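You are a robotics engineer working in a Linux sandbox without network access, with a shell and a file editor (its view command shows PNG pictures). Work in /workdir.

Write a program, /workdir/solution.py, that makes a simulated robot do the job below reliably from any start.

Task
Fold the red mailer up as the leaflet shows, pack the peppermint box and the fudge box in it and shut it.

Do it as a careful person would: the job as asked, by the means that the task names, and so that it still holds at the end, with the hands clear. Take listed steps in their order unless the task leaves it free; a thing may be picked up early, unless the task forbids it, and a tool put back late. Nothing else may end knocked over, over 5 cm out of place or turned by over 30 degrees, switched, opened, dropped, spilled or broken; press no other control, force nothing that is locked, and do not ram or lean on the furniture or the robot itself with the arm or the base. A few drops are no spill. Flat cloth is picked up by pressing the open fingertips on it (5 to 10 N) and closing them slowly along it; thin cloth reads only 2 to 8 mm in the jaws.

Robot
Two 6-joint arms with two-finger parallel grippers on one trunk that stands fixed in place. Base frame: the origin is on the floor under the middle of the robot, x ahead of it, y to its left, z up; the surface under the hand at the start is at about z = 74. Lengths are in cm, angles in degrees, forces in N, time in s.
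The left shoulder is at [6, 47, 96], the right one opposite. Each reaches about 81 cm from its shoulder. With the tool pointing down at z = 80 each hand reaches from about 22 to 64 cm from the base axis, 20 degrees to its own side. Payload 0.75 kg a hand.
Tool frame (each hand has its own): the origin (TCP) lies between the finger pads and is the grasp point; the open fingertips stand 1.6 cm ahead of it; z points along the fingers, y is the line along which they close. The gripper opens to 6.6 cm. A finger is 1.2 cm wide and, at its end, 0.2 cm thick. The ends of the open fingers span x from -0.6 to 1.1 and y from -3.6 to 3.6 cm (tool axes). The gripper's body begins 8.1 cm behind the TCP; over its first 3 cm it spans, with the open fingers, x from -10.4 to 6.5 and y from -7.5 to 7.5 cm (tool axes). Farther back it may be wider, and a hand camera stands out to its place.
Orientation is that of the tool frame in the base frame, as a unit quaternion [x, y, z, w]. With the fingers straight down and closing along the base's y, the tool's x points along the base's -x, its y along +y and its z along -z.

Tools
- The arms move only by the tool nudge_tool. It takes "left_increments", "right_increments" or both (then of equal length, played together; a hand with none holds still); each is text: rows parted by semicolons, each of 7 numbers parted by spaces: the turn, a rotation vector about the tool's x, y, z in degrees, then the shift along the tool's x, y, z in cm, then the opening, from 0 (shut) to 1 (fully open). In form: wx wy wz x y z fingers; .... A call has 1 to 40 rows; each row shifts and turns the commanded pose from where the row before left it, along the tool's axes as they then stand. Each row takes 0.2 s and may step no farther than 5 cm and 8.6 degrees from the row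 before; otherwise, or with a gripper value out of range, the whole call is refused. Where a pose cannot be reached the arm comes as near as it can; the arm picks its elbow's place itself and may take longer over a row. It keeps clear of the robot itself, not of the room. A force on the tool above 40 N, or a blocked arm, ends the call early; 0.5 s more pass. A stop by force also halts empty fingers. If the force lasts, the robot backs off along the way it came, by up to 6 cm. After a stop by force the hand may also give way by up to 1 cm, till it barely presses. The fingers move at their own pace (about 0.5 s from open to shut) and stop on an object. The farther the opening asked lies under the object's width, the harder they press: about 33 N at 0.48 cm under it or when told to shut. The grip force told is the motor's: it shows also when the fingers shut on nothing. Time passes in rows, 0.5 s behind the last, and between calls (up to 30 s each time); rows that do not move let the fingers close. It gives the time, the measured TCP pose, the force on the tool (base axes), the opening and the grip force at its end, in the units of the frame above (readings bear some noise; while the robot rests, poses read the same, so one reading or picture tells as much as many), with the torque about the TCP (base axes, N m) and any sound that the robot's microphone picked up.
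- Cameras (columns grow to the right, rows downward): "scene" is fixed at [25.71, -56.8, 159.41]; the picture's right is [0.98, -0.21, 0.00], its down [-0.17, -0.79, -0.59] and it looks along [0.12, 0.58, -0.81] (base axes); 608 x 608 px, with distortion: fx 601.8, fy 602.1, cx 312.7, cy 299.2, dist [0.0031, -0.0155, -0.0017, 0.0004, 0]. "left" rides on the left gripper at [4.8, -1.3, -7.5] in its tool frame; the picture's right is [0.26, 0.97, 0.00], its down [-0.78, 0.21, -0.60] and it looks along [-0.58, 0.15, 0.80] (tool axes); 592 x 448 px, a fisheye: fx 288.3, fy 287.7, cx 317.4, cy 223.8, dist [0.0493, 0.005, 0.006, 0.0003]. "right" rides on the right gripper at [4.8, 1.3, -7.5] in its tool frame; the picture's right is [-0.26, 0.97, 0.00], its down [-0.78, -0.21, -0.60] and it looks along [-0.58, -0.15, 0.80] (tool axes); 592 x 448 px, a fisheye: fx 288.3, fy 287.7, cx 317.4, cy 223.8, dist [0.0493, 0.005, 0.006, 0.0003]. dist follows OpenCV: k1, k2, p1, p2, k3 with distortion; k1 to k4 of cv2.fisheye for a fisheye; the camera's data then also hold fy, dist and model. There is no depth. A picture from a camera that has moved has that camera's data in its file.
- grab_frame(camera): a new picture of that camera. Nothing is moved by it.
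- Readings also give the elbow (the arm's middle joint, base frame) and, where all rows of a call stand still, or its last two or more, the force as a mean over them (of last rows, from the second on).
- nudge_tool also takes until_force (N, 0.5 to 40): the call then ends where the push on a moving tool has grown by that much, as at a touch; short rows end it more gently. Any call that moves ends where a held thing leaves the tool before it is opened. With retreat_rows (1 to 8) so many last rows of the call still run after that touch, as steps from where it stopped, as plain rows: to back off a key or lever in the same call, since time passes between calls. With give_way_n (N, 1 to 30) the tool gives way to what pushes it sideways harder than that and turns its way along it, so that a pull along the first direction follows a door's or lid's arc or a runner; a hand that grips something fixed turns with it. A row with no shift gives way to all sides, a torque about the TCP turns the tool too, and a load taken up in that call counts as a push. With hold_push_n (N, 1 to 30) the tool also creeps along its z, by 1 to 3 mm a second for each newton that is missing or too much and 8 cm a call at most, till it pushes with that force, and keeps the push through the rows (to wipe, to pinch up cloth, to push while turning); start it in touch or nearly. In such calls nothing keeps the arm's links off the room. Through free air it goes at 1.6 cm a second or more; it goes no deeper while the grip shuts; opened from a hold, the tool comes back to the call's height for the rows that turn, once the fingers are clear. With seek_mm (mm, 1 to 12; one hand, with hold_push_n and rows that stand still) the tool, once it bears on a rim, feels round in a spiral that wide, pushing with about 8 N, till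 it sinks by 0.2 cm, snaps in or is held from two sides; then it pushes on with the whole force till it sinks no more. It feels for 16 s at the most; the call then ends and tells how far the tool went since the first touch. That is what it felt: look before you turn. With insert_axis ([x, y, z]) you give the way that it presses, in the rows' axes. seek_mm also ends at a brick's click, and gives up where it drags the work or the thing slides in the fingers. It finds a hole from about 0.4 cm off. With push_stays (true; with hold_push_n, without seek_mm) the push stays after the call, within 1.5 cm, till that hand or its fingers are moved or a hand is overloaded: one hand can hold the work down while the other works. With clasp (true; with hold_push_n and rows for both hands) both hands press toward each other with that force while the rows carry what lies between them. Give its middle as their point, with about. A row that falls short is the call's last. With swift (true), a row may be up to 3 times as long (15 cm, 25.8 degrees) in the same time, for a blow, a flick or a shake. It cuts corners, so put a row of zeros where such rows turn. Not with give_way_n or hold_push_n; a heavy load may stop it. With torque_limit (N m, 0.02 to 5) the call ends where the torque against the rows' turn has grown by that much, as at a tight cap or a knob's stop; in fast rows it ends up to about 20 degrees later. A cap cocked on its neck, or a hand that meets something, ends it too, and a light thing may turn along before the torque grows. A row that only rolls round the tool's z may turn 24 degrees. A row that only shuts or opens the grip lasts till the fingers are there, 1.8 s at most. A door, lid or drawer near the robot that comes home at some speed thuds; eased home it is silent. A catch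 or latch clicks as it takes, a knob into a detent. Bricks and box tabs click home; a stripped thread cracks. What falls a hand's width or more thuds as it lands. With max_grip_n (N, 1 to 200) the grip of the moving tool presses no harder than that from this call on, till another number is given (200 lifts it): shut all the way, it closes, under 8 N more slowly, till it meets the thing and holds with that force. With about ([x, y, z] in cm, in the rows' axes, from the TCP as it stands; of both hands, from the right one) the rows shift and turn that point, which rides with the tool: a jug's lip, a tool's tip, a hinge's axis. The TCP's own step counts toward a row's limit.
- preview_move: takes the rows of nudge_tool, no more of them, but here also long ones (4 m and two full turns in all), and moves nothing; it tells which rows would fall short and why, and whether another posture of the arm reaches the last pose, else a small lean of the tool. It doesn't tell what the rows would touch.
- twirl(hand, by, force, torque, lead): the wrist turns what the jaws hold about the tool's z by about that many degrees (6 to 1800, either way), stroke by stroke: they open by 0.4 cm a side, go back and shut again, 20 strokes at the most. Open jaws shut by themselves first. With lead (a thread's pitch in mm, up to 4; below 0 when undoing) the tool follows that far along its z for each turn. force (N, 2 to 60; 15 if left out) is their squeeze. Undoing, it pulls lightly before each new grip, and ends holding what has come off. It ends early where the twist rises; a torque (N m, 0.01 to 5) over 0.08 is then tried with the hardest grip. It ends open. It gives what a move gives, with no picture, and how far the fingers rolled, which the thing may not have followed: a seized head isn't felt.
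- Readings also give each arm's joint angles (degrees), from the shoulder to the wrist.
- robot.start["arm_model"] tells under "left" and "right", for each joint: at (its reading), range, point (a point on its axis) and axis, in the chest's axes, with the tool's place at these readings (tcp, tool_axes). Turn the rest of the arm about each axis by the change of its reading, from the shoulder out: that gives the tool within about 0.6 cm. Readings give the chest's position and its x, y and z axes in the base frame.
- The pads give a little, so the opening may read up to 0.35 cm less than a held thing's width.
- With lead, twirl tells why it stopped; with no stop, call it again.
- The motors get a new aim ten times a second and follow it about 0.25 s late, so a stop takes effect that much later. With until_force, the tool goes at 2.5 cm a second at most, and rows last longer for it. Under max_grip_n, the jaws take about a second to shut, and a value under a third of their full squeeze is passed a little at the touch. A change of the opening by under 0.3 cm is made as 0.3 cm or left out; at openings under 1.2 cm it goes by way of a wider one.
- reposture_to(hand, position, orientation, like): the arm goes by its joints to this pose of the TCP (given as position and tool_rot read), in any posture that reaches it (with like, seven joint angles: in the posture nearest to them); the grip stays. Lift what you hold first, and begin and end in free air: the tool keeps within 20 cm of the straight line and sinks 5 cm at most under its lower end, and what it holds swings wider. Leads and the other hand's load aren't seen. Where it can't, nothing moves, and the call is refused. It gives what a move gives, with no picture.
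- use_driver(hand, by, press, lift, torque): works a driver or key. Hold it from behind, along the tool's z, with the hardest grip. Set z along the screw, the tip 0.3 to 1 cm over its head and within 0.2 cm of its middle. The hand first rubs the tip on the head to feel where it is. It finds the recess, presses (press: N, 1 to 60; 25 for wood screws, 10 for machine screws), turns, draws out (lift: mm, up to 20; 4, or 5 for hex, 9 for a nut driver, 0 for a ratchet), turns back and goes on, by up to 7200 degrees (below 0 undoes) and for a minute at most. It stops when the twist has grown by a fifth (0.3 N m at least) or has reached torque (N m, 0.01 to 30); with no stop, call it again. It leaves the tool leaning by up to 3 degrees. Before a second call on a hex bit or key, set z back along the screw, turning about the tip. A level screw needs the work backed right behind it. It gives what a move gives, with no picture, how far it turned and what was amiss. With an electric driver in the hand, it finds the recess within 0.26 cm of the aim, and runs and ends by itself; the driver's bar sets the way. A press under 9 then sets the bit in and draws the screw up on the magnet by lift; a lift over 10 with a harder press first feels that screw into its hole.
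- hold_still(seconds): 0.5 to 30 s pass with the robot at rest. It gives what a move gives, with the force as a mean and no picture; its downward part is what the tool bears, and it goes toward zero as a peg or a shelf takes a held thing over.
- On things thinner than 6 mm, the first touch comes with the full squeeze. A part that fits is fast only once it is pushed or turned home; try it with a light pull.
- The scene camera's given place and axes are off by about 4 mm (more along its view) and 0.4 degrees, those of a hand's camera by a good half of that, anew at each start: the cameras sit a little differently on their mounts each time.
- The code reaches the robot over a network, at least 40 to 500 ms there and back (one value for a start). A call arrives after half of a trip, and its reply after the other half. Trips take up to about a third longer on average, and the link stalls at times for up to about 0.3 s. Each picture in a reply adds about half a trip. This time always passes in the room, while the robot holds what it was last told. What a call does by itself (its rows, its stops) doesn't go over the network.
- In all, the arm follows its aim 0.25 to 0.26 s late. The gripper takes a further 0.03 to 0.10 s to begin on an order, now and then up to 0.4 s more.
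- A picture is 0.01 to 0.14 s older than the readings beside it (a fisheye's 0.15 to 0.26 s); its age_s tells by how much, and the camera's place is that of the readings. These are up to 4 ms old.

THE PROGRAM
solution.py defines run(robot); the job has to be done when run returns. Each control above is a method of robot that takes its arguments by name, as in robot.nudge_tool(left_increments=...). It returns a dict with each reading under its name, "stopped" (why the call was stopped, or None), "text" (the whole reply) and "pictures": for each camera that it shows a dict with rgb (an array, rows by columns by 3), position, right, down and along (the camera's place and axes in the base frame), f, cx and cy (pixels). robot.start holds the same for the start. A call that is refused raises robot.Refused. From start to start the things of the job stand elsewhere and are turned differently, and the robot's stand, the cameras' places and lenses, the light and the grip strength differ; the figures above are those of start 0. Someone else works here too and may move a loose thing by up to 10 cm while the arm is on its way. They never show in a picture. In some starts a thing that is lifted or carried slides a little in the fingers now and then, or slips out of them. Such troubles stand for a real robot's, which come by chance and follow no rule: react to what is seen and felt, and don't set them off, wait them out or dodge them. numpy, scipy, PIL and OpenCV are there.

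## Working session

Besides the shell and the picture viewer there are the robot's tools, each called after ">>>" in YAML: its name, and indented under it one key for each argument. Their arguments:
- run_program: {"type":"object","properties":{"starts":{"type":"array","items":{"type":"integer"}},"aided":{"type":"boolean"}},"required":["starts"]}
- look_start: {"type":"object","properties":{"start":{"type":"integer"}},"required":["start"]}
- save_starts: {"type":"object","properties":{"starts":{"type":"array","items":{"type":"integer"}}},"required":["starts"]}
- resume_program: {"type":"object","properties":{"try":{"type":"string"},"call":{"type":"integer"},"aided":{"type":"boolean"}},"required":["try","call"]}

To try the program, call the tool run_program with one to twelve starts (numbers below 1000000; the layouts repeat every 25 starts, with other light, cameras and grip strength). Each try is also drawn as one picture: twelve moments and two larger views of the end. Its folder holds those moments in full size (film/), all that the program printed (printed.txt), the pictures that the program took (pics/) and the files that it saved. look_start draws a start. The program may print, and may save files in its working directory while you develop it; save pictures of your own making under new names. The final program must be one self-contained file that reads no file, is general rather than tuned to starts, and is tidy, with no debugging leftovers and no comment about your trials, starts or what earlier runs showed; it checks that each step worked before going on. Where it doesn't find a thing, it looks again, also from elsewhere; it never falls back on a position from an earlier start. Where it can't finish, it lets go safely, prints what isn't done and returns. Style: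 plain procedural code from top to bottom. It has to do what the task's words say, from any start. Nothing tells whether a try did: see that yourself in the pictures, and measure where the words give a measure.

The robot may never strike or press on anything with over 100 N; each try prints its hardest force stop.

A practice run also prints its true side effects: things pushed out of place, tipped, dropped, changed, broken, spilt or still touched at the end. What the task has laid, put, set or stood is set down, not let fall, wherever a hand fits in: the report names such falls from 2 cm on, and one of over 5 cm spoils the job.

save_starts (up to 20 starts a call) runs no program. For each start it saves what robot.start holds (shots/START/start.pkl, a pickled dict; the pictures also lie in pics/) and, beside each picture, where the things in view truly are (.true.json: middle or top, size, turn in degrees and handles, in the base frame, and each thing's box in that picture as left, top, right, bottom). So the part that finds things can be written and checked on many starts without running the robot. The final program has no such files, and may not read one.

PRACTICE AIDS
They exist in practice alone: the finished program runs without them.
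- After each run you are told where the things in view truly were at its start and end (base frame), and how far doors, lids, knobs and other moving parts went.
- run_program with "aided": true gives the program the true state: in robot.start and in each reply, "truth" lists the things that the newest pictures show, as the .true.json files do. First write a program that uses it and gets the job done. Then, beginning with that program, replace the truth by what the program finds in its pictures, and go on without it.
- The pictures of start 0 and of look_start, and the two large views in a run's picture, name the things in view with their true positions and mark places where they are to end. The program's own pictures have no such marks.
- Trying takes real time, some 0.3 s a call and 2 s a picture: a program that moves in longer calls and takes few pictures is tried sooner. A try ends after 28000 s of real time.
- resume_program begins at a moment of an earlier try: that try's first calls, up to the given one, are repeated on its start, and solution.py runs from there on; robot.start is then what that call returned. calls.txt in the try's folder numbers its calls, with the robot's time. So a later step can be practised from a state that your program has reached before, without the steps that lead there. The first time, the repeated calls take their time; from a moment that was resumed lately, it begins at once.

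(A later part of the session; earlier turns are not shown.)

View /workdir/runs/082_start113/film.png

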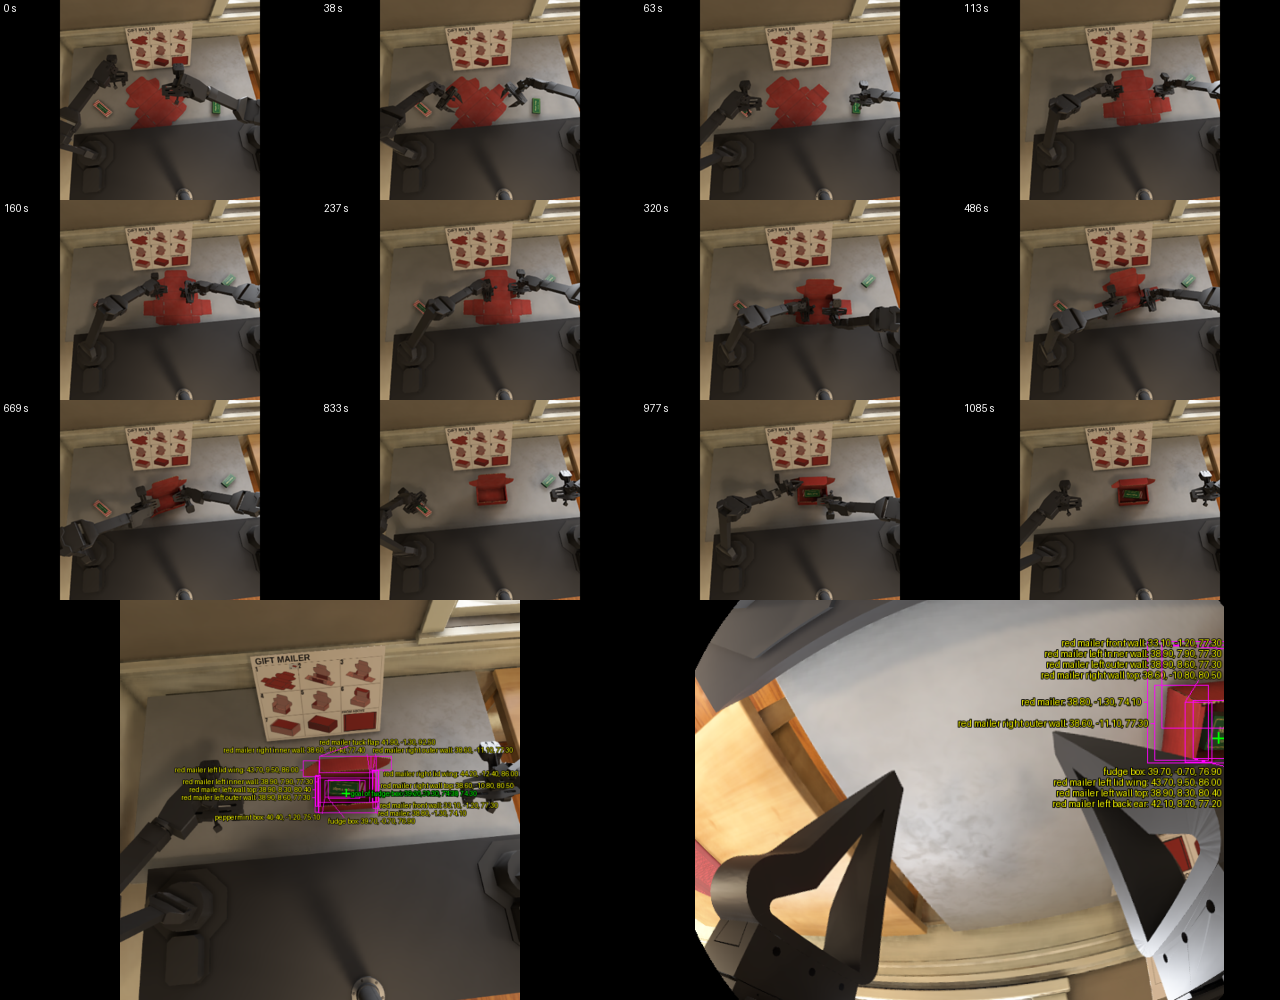

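View /workdir/runs/082_start117/film.png

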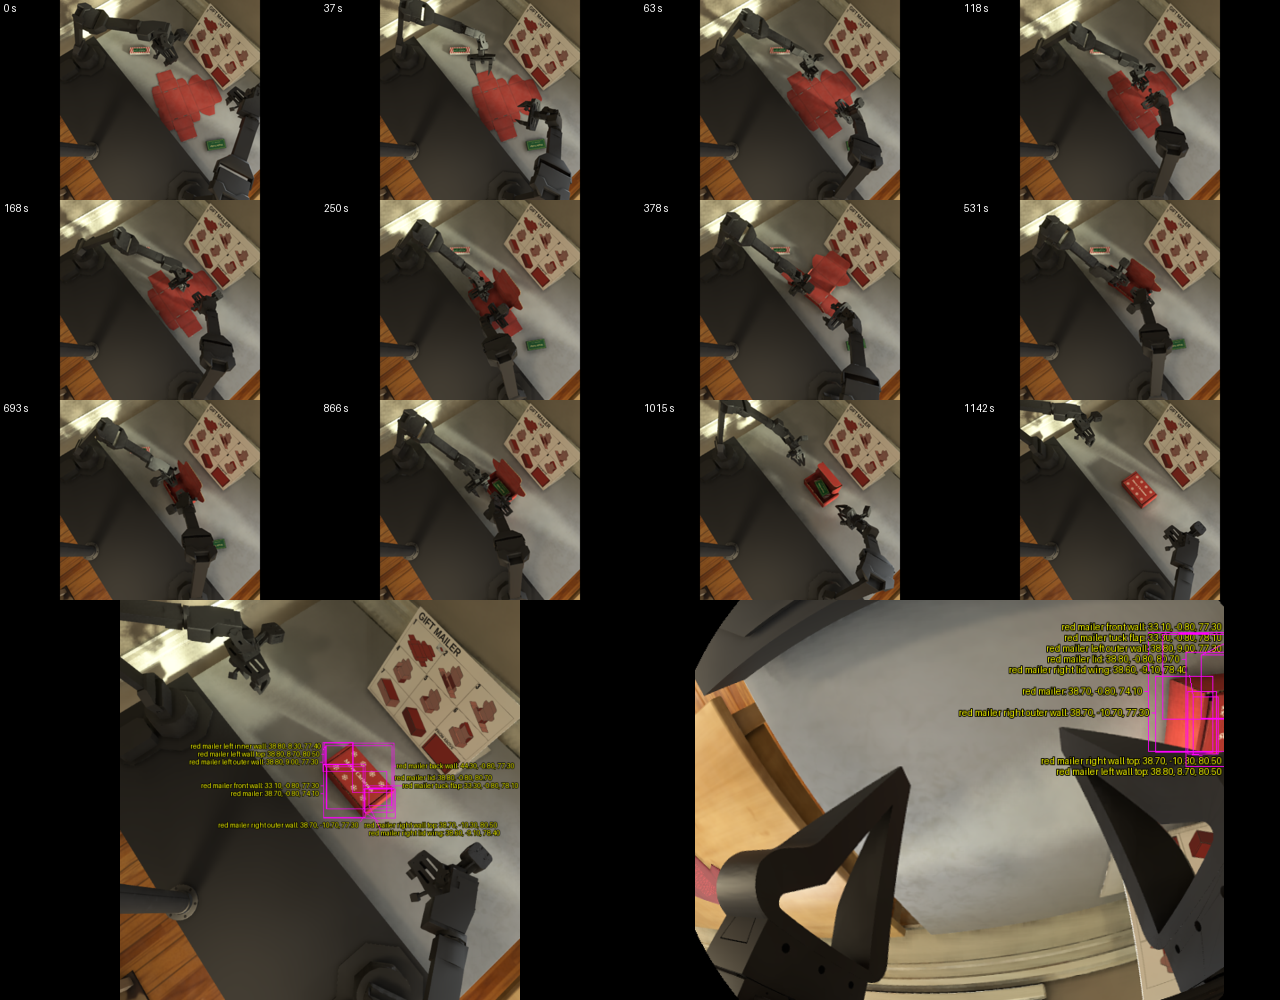

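```bash
cd /workdir && ./mk.sh exp.py && cat src/dev.py | head -150; cat probe.py
```

```text
import os, pickle, glob, time
SH={'red mailer front wall':'F','red mailer back wall':'B','red mailer lid':'L','red mailer tuck flap':'T'}
for s_,a_ in(('left','l'),('right','r')):
    for n_,b_ in (('front ear','fe'),('back ear','be'),('outer wall','o'),('wall top','t'),('inner wall','i'),('lid wing','w')): SH[f'red mailer {s_} {n_}']=a_+b_
np.set_printoptions(precision=2,suppress=True,linewidth=200)
def note(*a):
    with open('log.txt','a') as f: print(*a,file=f)
def note_heard(reply):
    if reply.get('heard'): note('HEARD',S['robot'].n,reply['heard'])
def state(tag,hands=HANDS,grab=True):
    s=''
    if grab: heed(S['robot'].grab_frame(camera='scene'))
    for t in sorted(S['reading'].get('truth',[]),key=lambda t:SH.get(t['name'],'')):
        if t['name']=='red mailer':
            p=S['axes'].T@(A(t['centre'])-S['origin']); s=f"M({p[0]:.1f},{p[1]:.1f},{p[2]:.1f},y{t['yaw']+90-mailer_place()[2]/RAD:.0f},t{t['tilt']:.0f}) "+s
        elif t['name'].endswith(' box') and S.get('boxes',1):
            p=S['axes'].T@(A(t['centre'])-S['origin'])
            if S.get('boxes',1)==1: s+=f"{t['name'][0]}({t['centre'][0]},{t['centre'][1]},{p[2]:.1f},y{t['yaw']:.0f},t{t['tilt']:.0f}) "
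            else: s+=f"{t['name'][0]}({p[0]:.1f},{p[1]:.1f},{p[2]:.1f},y{t['yaw']-mailer_place()[2]/RAD:.0f},t{t['tilt']:.0f}) "
        elif t['name'] in SH and abs(t['now'])>0.9 and not (S.get('quiet') and SH[t['name']][-1] in 'eoti'): s+=f"{SH[t['name']]}={t['now']:.0f} "
    for h in hands:
        p=where(h)[0]; e=p-aimed(h)[0]; f=S['axes'].T@A(S['reading'][h+'_wrist_force'])
        s+=f"|{h[0]} {p[0]:.1f},{p[1]:.1f},{p[2]:.1f} e{e[0]:.1f},{e[1]:.1f},{e[2]:.1f} f{np.linalg.norm(f):.0f} "
        if S['arm'][h]['opening']<0.05 and S['reading'][h+'_width']>0.05 or abs(S['arm'][h]['opening']*6.6-S['reading'][h+'_width'])>.2: s+=f"w{S['reading'][h+'_width']:.2f} "
    note(tag,s)
class Counter:
    def __init__(self,robot,n): self.r=robot; self.n=n; self.start=robot.start; self.Refused=robot.Refused
    def __getattr__(self,k):
        def f(**kw):
            self.n+=1; return getattr(self.r,k)(**kw)
        return f
NAMES='survey sweets layout ear1 ear2 front back side1 ear4 side2 setout pack1 pack2 flap wings shut'.split()
def run(robot):
    first=0
    if robot.start['clock']>0:
        t0=robot.start['clock']; me=os.getcwd().split('_')[-1]; best=None
        for f in sorted(glob.glob('/workdir/runs/*_%s/ck_*.pkl'%me))[::-1]:
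            dt=abs(float(f.split('ck_')[1][:-4])-t0)
            if dt>4: continue
            c=pickle.load(open(f,'rb')); dp=sum(np.linalg.norm(A(c['S']['reading'][h+'_position'])-robot.start[h+'_position']) for h in HANDS)
            if dp<2 and (best is None or dp+0.2*dt<best[0]-1e-6): best=(dp+0.2*dt,f,c)
        if best is None: raise SystemExit('no checkpoint')
        d=best[2]; note('from',best[1][14:],'%.2f'%best[0]); d['S']['reading'].update({k:v for k,v in robot.start.items() if k!='pictures'})
        S.update(d['S']); S['robot']=Counter(robot,d['n']); S['bad']=0; first=NAMES.index(d['name'])+1
    else: set_up(Counter(robot,0))
    for name,(_,step,*args) in list(zip(NAMES,STEPS))[first:]:
        S['boxes']={'sweets':1,'pack1':2,'pack2':2,'shut':2}.get(name,0); S['quiet']=NAMES.index(name)>10
        try: step(*args)
        except Trouble as e:
            note('TROUBLE',name,e); state('at trouble'); let_go(); return
        look('scene'); wait(0.5); S['reading'].pop('pictures',None)
        pickle.dump(dict(S={k:v for k,v in S.items() if k!='robot'},n=S['robot'].n,name=name),open('ck_%.1f.pkl'%S['reading']['clock'],'wb'))
        state('== %s done, call %d, t=%.0f'%(name,S['robot'].n,S['reading']['clock']),grab=False)
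        bad=judge(name)
        if bad:
            note('BAD',name,bad); S['bad']=S.get('bad',0)+1
            if S['bad']>=3: return
        if name==STOP: return
    stand_by(*HANDS)
STOP=None
WANT={'ear1':dict(lbe=(84,110)),'ear2':dict(rbe=(84,110)),'front':dict(F=(82,96)),'back':dict(B=(85,90.5),rfe=(84,112)),
 'side1':dict(rt=(76,99),ri=(80,104)),'ear4':dict(lfe=(84,112),lbe=(84,112)),'side2':dict(lt=(76,99),li=(80,104)),
 'flap':dict(T=(58,80),F=(87,92)),'wings':dict(lw=(90,106),rw=(90,106)),'shut':dict(L=(86,94),T=(84,96))}
def judge(name):
    T={SH.get(t['name'],t['name']):t.get('now',t) for t in S['reading'].get('truth',[])}; out=''
    for k,(a,b) in WANT.get(name,{}).items():
        if k in T and not a<=T[k]<=b: out+=f'{k}={T[k]:.0f} '
    if 'red mailer' in T and name not in('sweets','setout'):
        t=T['red mailer']; p=S['axes'].T@(A(t['centre'])-S['origin']); y=t['yaw']+90-mailer_place()[2]/RAD
        if np.hypot(*p[:2])>1.8 or abs(y)>6 or t['tilt']>6: out+='M(%.1f,%.1f,y%.0f,t%.0f) '%(*p[:2],y,t['tilt'])
    return out

MY={'front':'F','back':'B','lid':'L','flap':'T'}
for s_,a_ in(('left','l'),('right','r')):
    for n_,b_ in (('front ear','fe'),('back ear','be'),('outer','o'),('top','t'),('inner','i'),('wing','w')): MY[f'{s_} {n_}']=a_+b_
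def belief(tag):
    tf=true_fold(); m=[t for t in S['reading'].get('truth',[]) if t['name']=='red mailer']
    e=''
    if m: p=S['axes'].T@(A(m[0]['centre'])-S['origin']); e='M(%.1f,%.1f,y%.0f)'%(*p[:2],m[0]['yaw']+90-mailer_place()[2]/RAD)
    note(tag,np.round(mailer_place()/[1,1,RAD],1),e,' '.join(f'{MY[k]}={v:.0f}/{tf.get(k,np.nan):.0f}' for k,v in S['fold'].items() if k in MY and (k in('front','back','lid','flap') and abs(v)>0.9 or abs(v-tf.get(k,v))>12)))
def true_fold():
    inv={v:k for k,v in MY.items()}
    return {inv[SH[t['name']]]:t['now'] for t in S['reading'].get('truth',[]) if t['name'] in SH}
def overlay(view,name=None):
    im=np.ascontiguousarray(view['rgb'][...,::-1]); p,R=camera_at_mailer(view)
    for q in pixels(view,(rim_points(S['fold'])[0]-p)@R):
        if np.all(np.abs(q)<2000): cv2.circle(im,(int(round(q[0])),int(round(q[1]))),0,(0,255,255),-1)
    for q in (view['edges'][1] if 'edges' in view else []): cv2.circle(im,(int(round(q[0])),int(round(q[1]))),1,(255,80,0),-1)
    if name: cv2.imwrite(name,im)
    return im
def keep(tag,views):
    pickle.dump(dict(S={k:v for k,v in S.items() if k!='robot'},views=[{k:v for k,v in w.items() if k not in('red','light','votes')} for w in views]),open('v_%s_%.0f.pkl'%(tag.replace(' ','_'),S['reading']['clock']),'wb'))
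STD=set(['heard','clock','stopped','text','pictures','truth','chest position','chest axes'])
def note_call(reply,rows):
    odd={k:v for k,v in reply.items() if k not in STD and not any(k.startswith(h+'_') or k.startswith(h+' joints allow') for h in HANDS)}
    with open('calls_log.txt','a') as f:
        print(S['robot'].n,'%.0f'%reply['clock'],{h[0]:len(r) for h,r in rows.items()},*[np.round((joints_for(h,*S['arm'][h]['sent'])-read_joints(h))/RAD,1) for h in HANDS],odd or '',file=f)
    if odd: note('ODD',S['robot'].n,odd)
import numpy as np
def run(robot):
    r=robot.grab_frame(camera='scene')
    for c in ('left','right'): robot.grab_frame(camera=c)
    for t in r['truth']:
        if 'now' in t: print(t['name'][11:],t['now'],end='; ')
        elif t['name']=='red mailer': print({k:t[k] for k in('centre','yaw','tilt')})
    print()
    for k,v in r.items():
        if k.startswith(('left_','right_')): print(k,v)
```

>>> run_program:
  starts: [113,117,112,115]
  aided: true

```text
start 113: the program ran to its end; ended at 1273 s after 614 calls; force stops 0; side effects: none; picture: runs/083_start113/film.png
truly, at the start (base frame, cm): red mailer middle [30.1, 7.6, 74.1], turned -51.0 degrees; peppermint box middle [34.8, 46.8, 74.8], turned -135.0 degrees; red mailer inside top [30.4, 7.9, 74.3], turned -51.0 degrees; fudge box middle [29.4, -29.9, 74.9], turned -11.0 degrees; red mailer left lid wing middle [36.8, 27.2, 74.1], turned to 0.0 degrees (shut 90.0, open 0.0); red mailer tuck flap middle [50.2, 23.7, 74.1], turned to -0.0 degrees (shut 90.0, open 0.0); red mailer lid middle [43.7, 18.6, 74.1], turned to -0.0 degrees (shut 90.0, open 0.0); red mailer left back ear middle [29.4, 22.4, 74.1], turned to 0.0 degrees (shut 90.0, open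 0.0); red mailer back wall middle [37.0, 13.2, 74.1], turned to -0.0 degrees (shut 90.0, open 0.0); red mailer front wall middle [23.3, 2.1, 74.1], turned to 0.0 degrees (shut 90.0, open 0.0); red mailer right front ear middle [30.9, -7.1, 74.1], turned to -0.0 degrees (shut 90.0, open 0.0); red mailer left outer wall middle [22.0, 17.8, 74.1], turned to -0.0 degrees (shut 90.0, open 0.0); red mailer right lid wing middle [50.6, 10.0, 74.1], turned to 0.0 degrees (shut 90.0, open 0.0); red mailer left wall top middle [19.8, 20.5, 74.1], turned to 0.0 degrees (shut 90.0, open 0.0); red mailer right outer wall middle [38.3, -2.5, 74.1], turned to -0.0 degrees (shut 90.0, open 0.0); red mailer left inner wall middle [17.6, 23.2, 74.1], turned to 0.0 degrees (shut 90.0, open 0.0)
truly, at the end (base frame, cm): red mailer middle [37.1, 0.1, 74.1], turned -90.0 degrees; red mailer left wall top middle [37.1, 9.6, 80.4], turned to 92.1 degrees (shut 90.0, open 0.0); red mailer left outer wall middle [37.1, 10.0, 77.3], turned to 89.6 degrees (shut 90.0, open 0.0); red mailer right wall top middle [37.2, -9.4, 80.5], turned to 87.1 degrees (shut 90.0, open 0.0); red mailer left inner wall middle [37.1, 9.2, 77.3], turned to 87.3 degrees (shut 90.0, open 0.0); red mailer left lid wing middle [37.2, 8.3, 78.0], turned to 103.1 degrees (shut 90.0, open 0.0); red mailer right outer wall middle [37.2, -9.8, 77.3], turned to 89.6 degrees (shut 90.0, open 0.0); red mailer right inner wall middle [37.2, -9.0, 77.4], turned to 92.3 degrees (shut 90.0, open 0.0); red mailer right lid wing middle [37.3, -8.2, 77.9], turned to 100.8 degrees (shut 90.0, open 0.0); red mailer lid middle [37.2, 0.1, 80.2], turned to 91.5 degrees (shut 90.0, open 0.0); red mailer front wall middle [31.5,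 0.1, 77.3], turned to 89.4 degrees (shut 90.0, open 0.0); red mailer tuck flap middle [31.8, 0.1, 77.2], turned to 88.1 degrees (shut 90.0, open 0.0); red mailer back wall middle [42.7, 0.1, 77.3], turned to 90.9 degrees (shut 90.0, open 0.0)
truly, parts that move: red mailer left lid wing turns from 90 (shut) to 0 (open) degrees: 0 at the start, 0 to 172 on the way, 103.1 at the end; red mailer tuck flap turns from 90 (shut) to 0 (open) degrees: -0 at the start, -0.8 to 123 on the way, 88.1 at the end; red mailer lid turns from 90 (shut) to 0 (open) degrees: -0 at the start, -1.5 to 91.5 on the way, 91.5 at the end; red mailer left back ear turns from 90 (shut) to 0 (open) degrees: 0 at the start, 0 to 172 on the way, 89.5 at the end; red mailer back wall turns from 90 (shut) to 0 (open) degrees: -0 at the start, -0 to 91.2 on the way, 90.9 at the end; red mailer front wall turns from 90 (shut) to 0 (open) degrees: 0 at the start, 0 to 147.7 on the way, 89.4 at the end; red mailer right front ear turns from 90 (shut) to 0 (open) degrees: -0 at the start, -27.5 to 172 on the way, 89.6 at the end; red mailer left outer wall turns from 90 (shut) to 0 (open) degrees: -0 at the start, -0 to 90.6 on the way, 89.6 at the end

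start 117: the program ran to its end; ended at 1168 s after 583 calls; force stops 0; side effects: none; picture: runs/083_start117/film.png
truly, at the start (base frame, cm): red mailer middle [32.5, -5.6, 74.1], turned -109.0 degrees; peppermint box middle [37.2, 38.2, 74.8], turned 143.0 degrees; red mailer inside top [32.9, -5.8, 74.3], turned -109.0 degrees; fudge box middle [34.5, -39.0, 74.9], turned 150.0 degrees; red mailer right lid wing middle [45.3, -21.9, 74.1], turned to 0.0 degrees (shut 90.0, open 0.0); red mailer right back ear middle [36.6, -19.8, 74.1], turned to 0.0 degrees (shut 90.0, open 0.0); red mailer left wall top middle [38.0, 9.9, 74.1], turned to 0.0 degrees (shut 90.0, open 0.0); red mailer left outer wall middle [36.8, 6.6, 74.1], turned to -0.0 degrees (shut 90.0, open 0.0); red mailer left inner wall middle [39.1, 13.1, 74.1], turned to 0.0 degrees (shut 90.0, open 0.0); red mailer left front ear middle [28.3, 8.6, 74.1], turned to -0.0 degrees (shut 90.0, open 0.0); red mailer left back ear middle [44.7, 2.8, 74.1], turned to 0.0 degrees (shut 90.0, open 0.0); red mailer lid middle [48.9, -11.5, 74.1], turned to -0.0 degrees (shut 90.0, open 0.0); red mailer tuck flap middle [56.7, -14.2, 74.1], turned to -0.0 degrees (shut 90.0, open 0.0); red mailer right inner wall middle [25.8, -24.4, 74.1], turned to 0.0 degrees (shut 90.0, open 0.0); red mailer right wall top middle [27.0, -21.2, 74.1], turned to 0.0 degrees (shut 90.0, open 0.0); red mailer right outer wall middle [28.1, -17.9, 74.1], turned to -0.0 degrees (shut 90.0, open 0.0)
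truly, at the end (base frame, cm): red mailer middle [38.4, -0.3, 74.1], turned -88.0 degrees; red mailer left wall top middle [38.2, 9.2, 80.5], turned to 89.2 degrees (shut 90.0, open 0.0); red mailer right wall top middle [38.7, -9.8, 80.5], turned to 85.9 degrees (shut 90.0, open 0.0); red mailer left outer wall middle [38.2, 9.5, 77.3], turned to 89.6 degrees (shut 90.0, open 0.0); red mailer right outer wall middle [38.7, -10.2, 77.3], turned to 89.6 degrees (shut 90.0, open 0.0); red mailer left inner wall middle [38.2, 8.8, 77.4], turned to 90.1 degrees (shut 90.0, open 0.0); red mailer right inner wall middle [38.7, -9.4, 77.4], turned to 93.5 degrees (shut 90.0, open 0.0); red mailer left lid wing middle [38.3, 7.9, 78.0], turned to 103.0 degrees (shut 90.0, open 0.0); red mailer lid middle [38.4, -0.3, 80.2], turned to 91.2 degrees (shut 90.0, open 0.0); red mailer front wall middle [32.7, -0.5, 77.3], turned to 89.2 degrees (shut 90.0, open 0.0); red mailer tuck flap middle [33.0, -0.5, 77.2], turned to 88.4 degrees (shut 90.0, open 0.0); red mailer back wall middle [44.0, -0.2, 77.3], turned to 91.2 degrees (shut 90.0, open 0.0)
truly, parts that move: red mailer right lid wing turns from 90 (shut) to 0 (open) degrees: 0 at the start, 0 to 172 on the way, 99.9 at the end; red mailer right back ear turns from 90 (shut) to 0 (open) degrees: 0 at the start, -0.1 to 172 on the way, 89.5 at the end; red mailer left wall top turns from 90 (shut) to 0 (open) degrees: 0 at the start, 0 to 98.5 on the way, 89.2 at the end; red mailer left outer wall turns from 90 (shut) to 0 (open) degrees: -0 at the start, -0 to 90.6 on the way, 89.6 at the end; red mailer left inner wall turns from 90 (shut) to 0 (open) degrees: 0 at the start, 0 to 109.2 on the way, 90.1 at the end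; red mailer left front ear turns from 90 (shut) to 0 (open) degrees: -0 at the start, -21.3 to 172 on the way, 89.5 at the end; red mailer left back ear turns from 90 (shut) to 0 (open) degrees: 0 at the start, 0 to 172 on the way, 89.5 at the end; red mailer lid turns from 90 (shut) to 0 (open) degrees: -0 at the start, -6.1 to 91.3 on the way, 91.2 at the end

start 112: the program ran to its end; ended at 1420 s after 634 calls; force stops 0; side effects: none; picture: runs/083_start112/film.png
truly, at the start (base frame, cm): red mailer middle [30.1, -2.6, 74.1], turned -99.0 degrees; peppermint box middle [48.9, 26.5, 74.8], turned 149.0 degrees; red mailer inside top [30.5, -2.7, 74.3], turned -99.0 degrees; fudge box middle [39.5, -31.3, 74.9], turned 167.0 degrees; red mailer right back ear middle [36.7, -15.8, 74.1], turned to 0.0 degrees (shut 90.0, open 0.0); red mailer right lid wing middle [45.5, -16.3, 74.1], turned to 0.0 degrees (shut 90.0, open 0.0); red mailer right outer wall middle [28.0, -15.4, 74.1], turned to -0.0 degrees (shut 90.0, open 0.0); red mailer right wall top middle [27.4, -18.9, 74.1], turned to 0.0 degrees (shut 90.0, open 0.0); red mailer right inner wall middle [26.8, -22.2, 74.1], turned to 0.0 degrees (shut 90.0, open 0.0); red mailer back wall middle [38.8, -4.0, 74.1], turned to -0.0 degrees (shut 90.0, open 0.0); red mailer lid middle [47.3, -5.4, 74.1], turned to -0.0 degrees (shut 90.0, open 0.0); red mailer right front ear middle [19.6, -13.0, 74.1], turned to -0.0 degrees (shut 90.0, open 0.0); red mailer tuck flap middle [55.4, -6.8, 74.1], turned to -0.0 degrees (shut 90.0, open 0.0); red mailer left front ear middle [23.5, 10.7, 74.1], turned to -0.0 degrees (shut 90.0, open 0.0); red mailer left outer wall middle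 [32.2, 10.2, 74.1], turned to -0.0 degrees (shut 90.0, open 0.0); red mailer left wall top middle [32.7, 13.7, 74.1], turned to 0.0 degrees (shut 90.0, open 0.0)
truly, at the end (base frame, cm): red mailer left wall top middle [38.5, 9.4, 80.5], turned to 89.7 degrees (shut 90.0, open 0.0); red mailer right wall top middle [38.2, -9.6, 80.5], turned to 86.9 degrees (shut 90.0, open 0.0); red mailer left outer wall middle [38.5, 9.7, 77.3], turned to 89.6 degrees (shut 90.0, open 0.0); red mailer right outer wall middle [38.2, -10.0, 77.3], turned to 89.6 degrees (shut 90.0, open 0.0); red mailer left inner wall middle [38.5, 9.0, 77.4], turned to 89.7 degrees (shut 90.0, open 0.0); red mailer right inner wall middle [38.2, -9.3, 77.4], turned to 92.4 degrees (shut 90.0, open 0.0); red mailer left lid wing middle [38.6, 8.0, 78.0], turned to 103.2 degrees (shut 90.0, open 0.0); red mailer right lid wing middle [38.3, -8.4, 77.9], turned to 100.9 degrees (shut 90.0, open 0.0); red mailer lid middle [38.4, -0.1, 80.2], turned to 91.5 degrees (shut 90.0, open 0.0); red mailer front wall middle [32.6, 0.0, 77.3], turned to 89.4 degrees (shut 90.0, open 0.0); red mailer tuck flap middle [32.9, 0.0, 77.2], turned to 88.1 degrees (shut 90.0, open 0.0); red mailer back wall middle [43.9, -0.2, 77.3], turned to 90.9 degrees (shut 90.0, open 0.0)
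truly, parts that move: red mailer right back ear turns from 90 (shut) to 0 (open) degrees: 0 at the start, 0 to 172 on the way, 89.6 at the end; red mailer right lid wing turns from 90 (shut) to 0 (open) degrees: 0 at the start, 0 to 172 on the way, 100.9 at the end; red mailer right outer wall turns from 90 (shut) to 0 (open) degrees: -0 at the start, -0 to 91.9 on the way, 89.6 at the end; red mailer right wall top turns from 90 (shut) to 0 (open) degrees: 0 at the start, -0.1 to 90.9 on the way, 86.9 at the end; red mailer right inner wall turns from 90 (shut) to 0 (open) degrees: 0 at the start, 0 to 110.2 on the way, 92.4 at the end; red mailer back wall turns from 90 (shut) to 0 (open) degrees: -0 at the start, -0.7 to 90.9 on the way, 90.9 at the end; red mailer lid turns from 90 (shut) to 0 (open) degrees: -0 at the start, -6 to 91.5 on the way, 91.5 at the end; red mailer right front ear turns from 90 (shut) to 0 (open) degrees: -0 at the start, -14.7 to 172 on the way, 89.5 at the end

start 115: the program ran to its end; ended at 1275 s after 645 calls; force stops 0; side effects: none; picture: runs/083_start115/film.png
truly, at the start (base frame, cm): red mailer middle [35.5, -8.2, 74.1], turned -69.0 degrees; peppermint box middle [45.3, 34.8, 74.8], turned -130.0 degrees; red mailer inside top [35.9, -8.1, 74.3], turned -69.0 degrees; fudge box middle [52.9, -36.2, 74.9], turned 13.0 degrees; red mailer right outer wall middle [40.2, -20.3, 74.1], turned to -0.0 degrees (shut 90.0, open 0.0); red mailer left wall top middle [29.5, 7.1, 74.1], turned to 0.0 degrees (shut 90.0, open 0.0); red mailer left back ear middle [39.2, 6.1, 74.1], turned to 0.0 degrees (shut 90.0, open 0.0); red mailer left inner wall middle [28.2, 10.3, 74.1], turned to 0.0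 degrees (shut 90.0, open 0.0); red mailer right wall top middle [41.5, -23.6, 74.1], turned to 0.0 degrees (shut 90.0, open 0.0); red mailer left outer wall middle [30.8, 3.9, 74.1], turned to -0.0 degrees (shut 90.0, open 0.0); red mailer right inner wall middle [42.8, -26.8, 74.1], turned to 0.0 degrees (shut 90.0, open 0.0); red mailer right front ear middle [31.8, -22.6, 74.1], turned to -0.0 degrees (shut 90.0, open 0.0); red mailer right back ear middle [47.9, -16.2, 74.1], turned to 0.0 degrees (shut 90.0, open 0.0); red mailer left lid wing middle [47.8, 8.4, 74.1], turned to 0.0 degrees (shut 90.0, open 0.0); red mailer left front ear middle [23.1, -0.2, 74.1], turned to -0.0 degrees (shut 90.0, open 0.0); red mailer front wall middle [27.3, -11.4, 74.1], turned to 0.0 degrees (shut 90.0, open 0.0)
truly, at the end (base frame, cm): red mailer left wall top middle [39.5, 9.9, 80.4], turned to 91.9 degrees (shut 90.0, open 0.0); red mailer right wall top middle [38.5, -9.1, 80.5], turned to 87.8 degrees (shut 90.0, open 0.0); red mailer left outer wall middle [39.5, 10.3, 77.3], turned to 89.6 degrees (shut 90.0, open 0.0); red mailer left inner wall middle [39.5, 9.6, 77.3], turned to 87.4 degrees (shut 90.0, open 0.0); red mailer right outer wall middle [38.5, -9.4, 77.3], turned to 89.6 degrees (shut 90.0, open 0.0); red mailer left lid wing middle [39.6, 8.6, 78.0], turned to 103.1 degrees (shut 90.0, open 0.0); red mailer right inner wall middle [38.6, -8.7, 77.4], turned to 91.6 degrees (shut 90.0, open 0.0); red mailer front wall middle [33.4, 0.7, 77.3], turned to 89.4 degrees (shut 90.0, open 0.0); red mailer tuck flap middle [33.7, 0.7, 77.2], turned to 88.1 degrees (shut 90.0, open 0.0); red mailer lid middle [39.1, 0.4, 80.2], turned to 91.5 degrees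 (shut 90.0, open 0.0)
truly, parts that move: red mailer right outer wall turns from 90 (shut) to 0 (open) degrees: -0 at the start, -0 to 91.4 on the way, 89.6 at the end; red mailer left wall top turns from 90 (shut) to 0 (open) degrees: 0 at the start, 0 to 98.9 on the way, 91.9 at the end; red mailer left back ear turns from 90 (shut) to 0 (open) degrees: 0 at the start, 0 to 172 on the way, 89.6 at the end; red mailer left inner wall turns from 90 (shut) to 0 (open) degrees: 0 at the start, -0.1 to 109.3 on the way, 87.4 at the end; red mailer right wall top turns from 90 (shut) to 0 (open) degrees: 0 at the start, -0.1 to 91.6 on the way, 87.8 at the end; red mailer left outer wall turns from 90 (shut) to 0 (open) degrees: -0 at the start, -0 to 90.6 on the way, 89.6 at the end; red mailer right inner wall turns from 90 (shut) to 0 (open) degrees: 0 at the start, 0 to 110 on the way, 91.6 at the end; red mailer right front ear turns from 90 (shut) to 0 (open) degrees: -0 at the start, -19 to 172 on the way, 89.5 at the end
```

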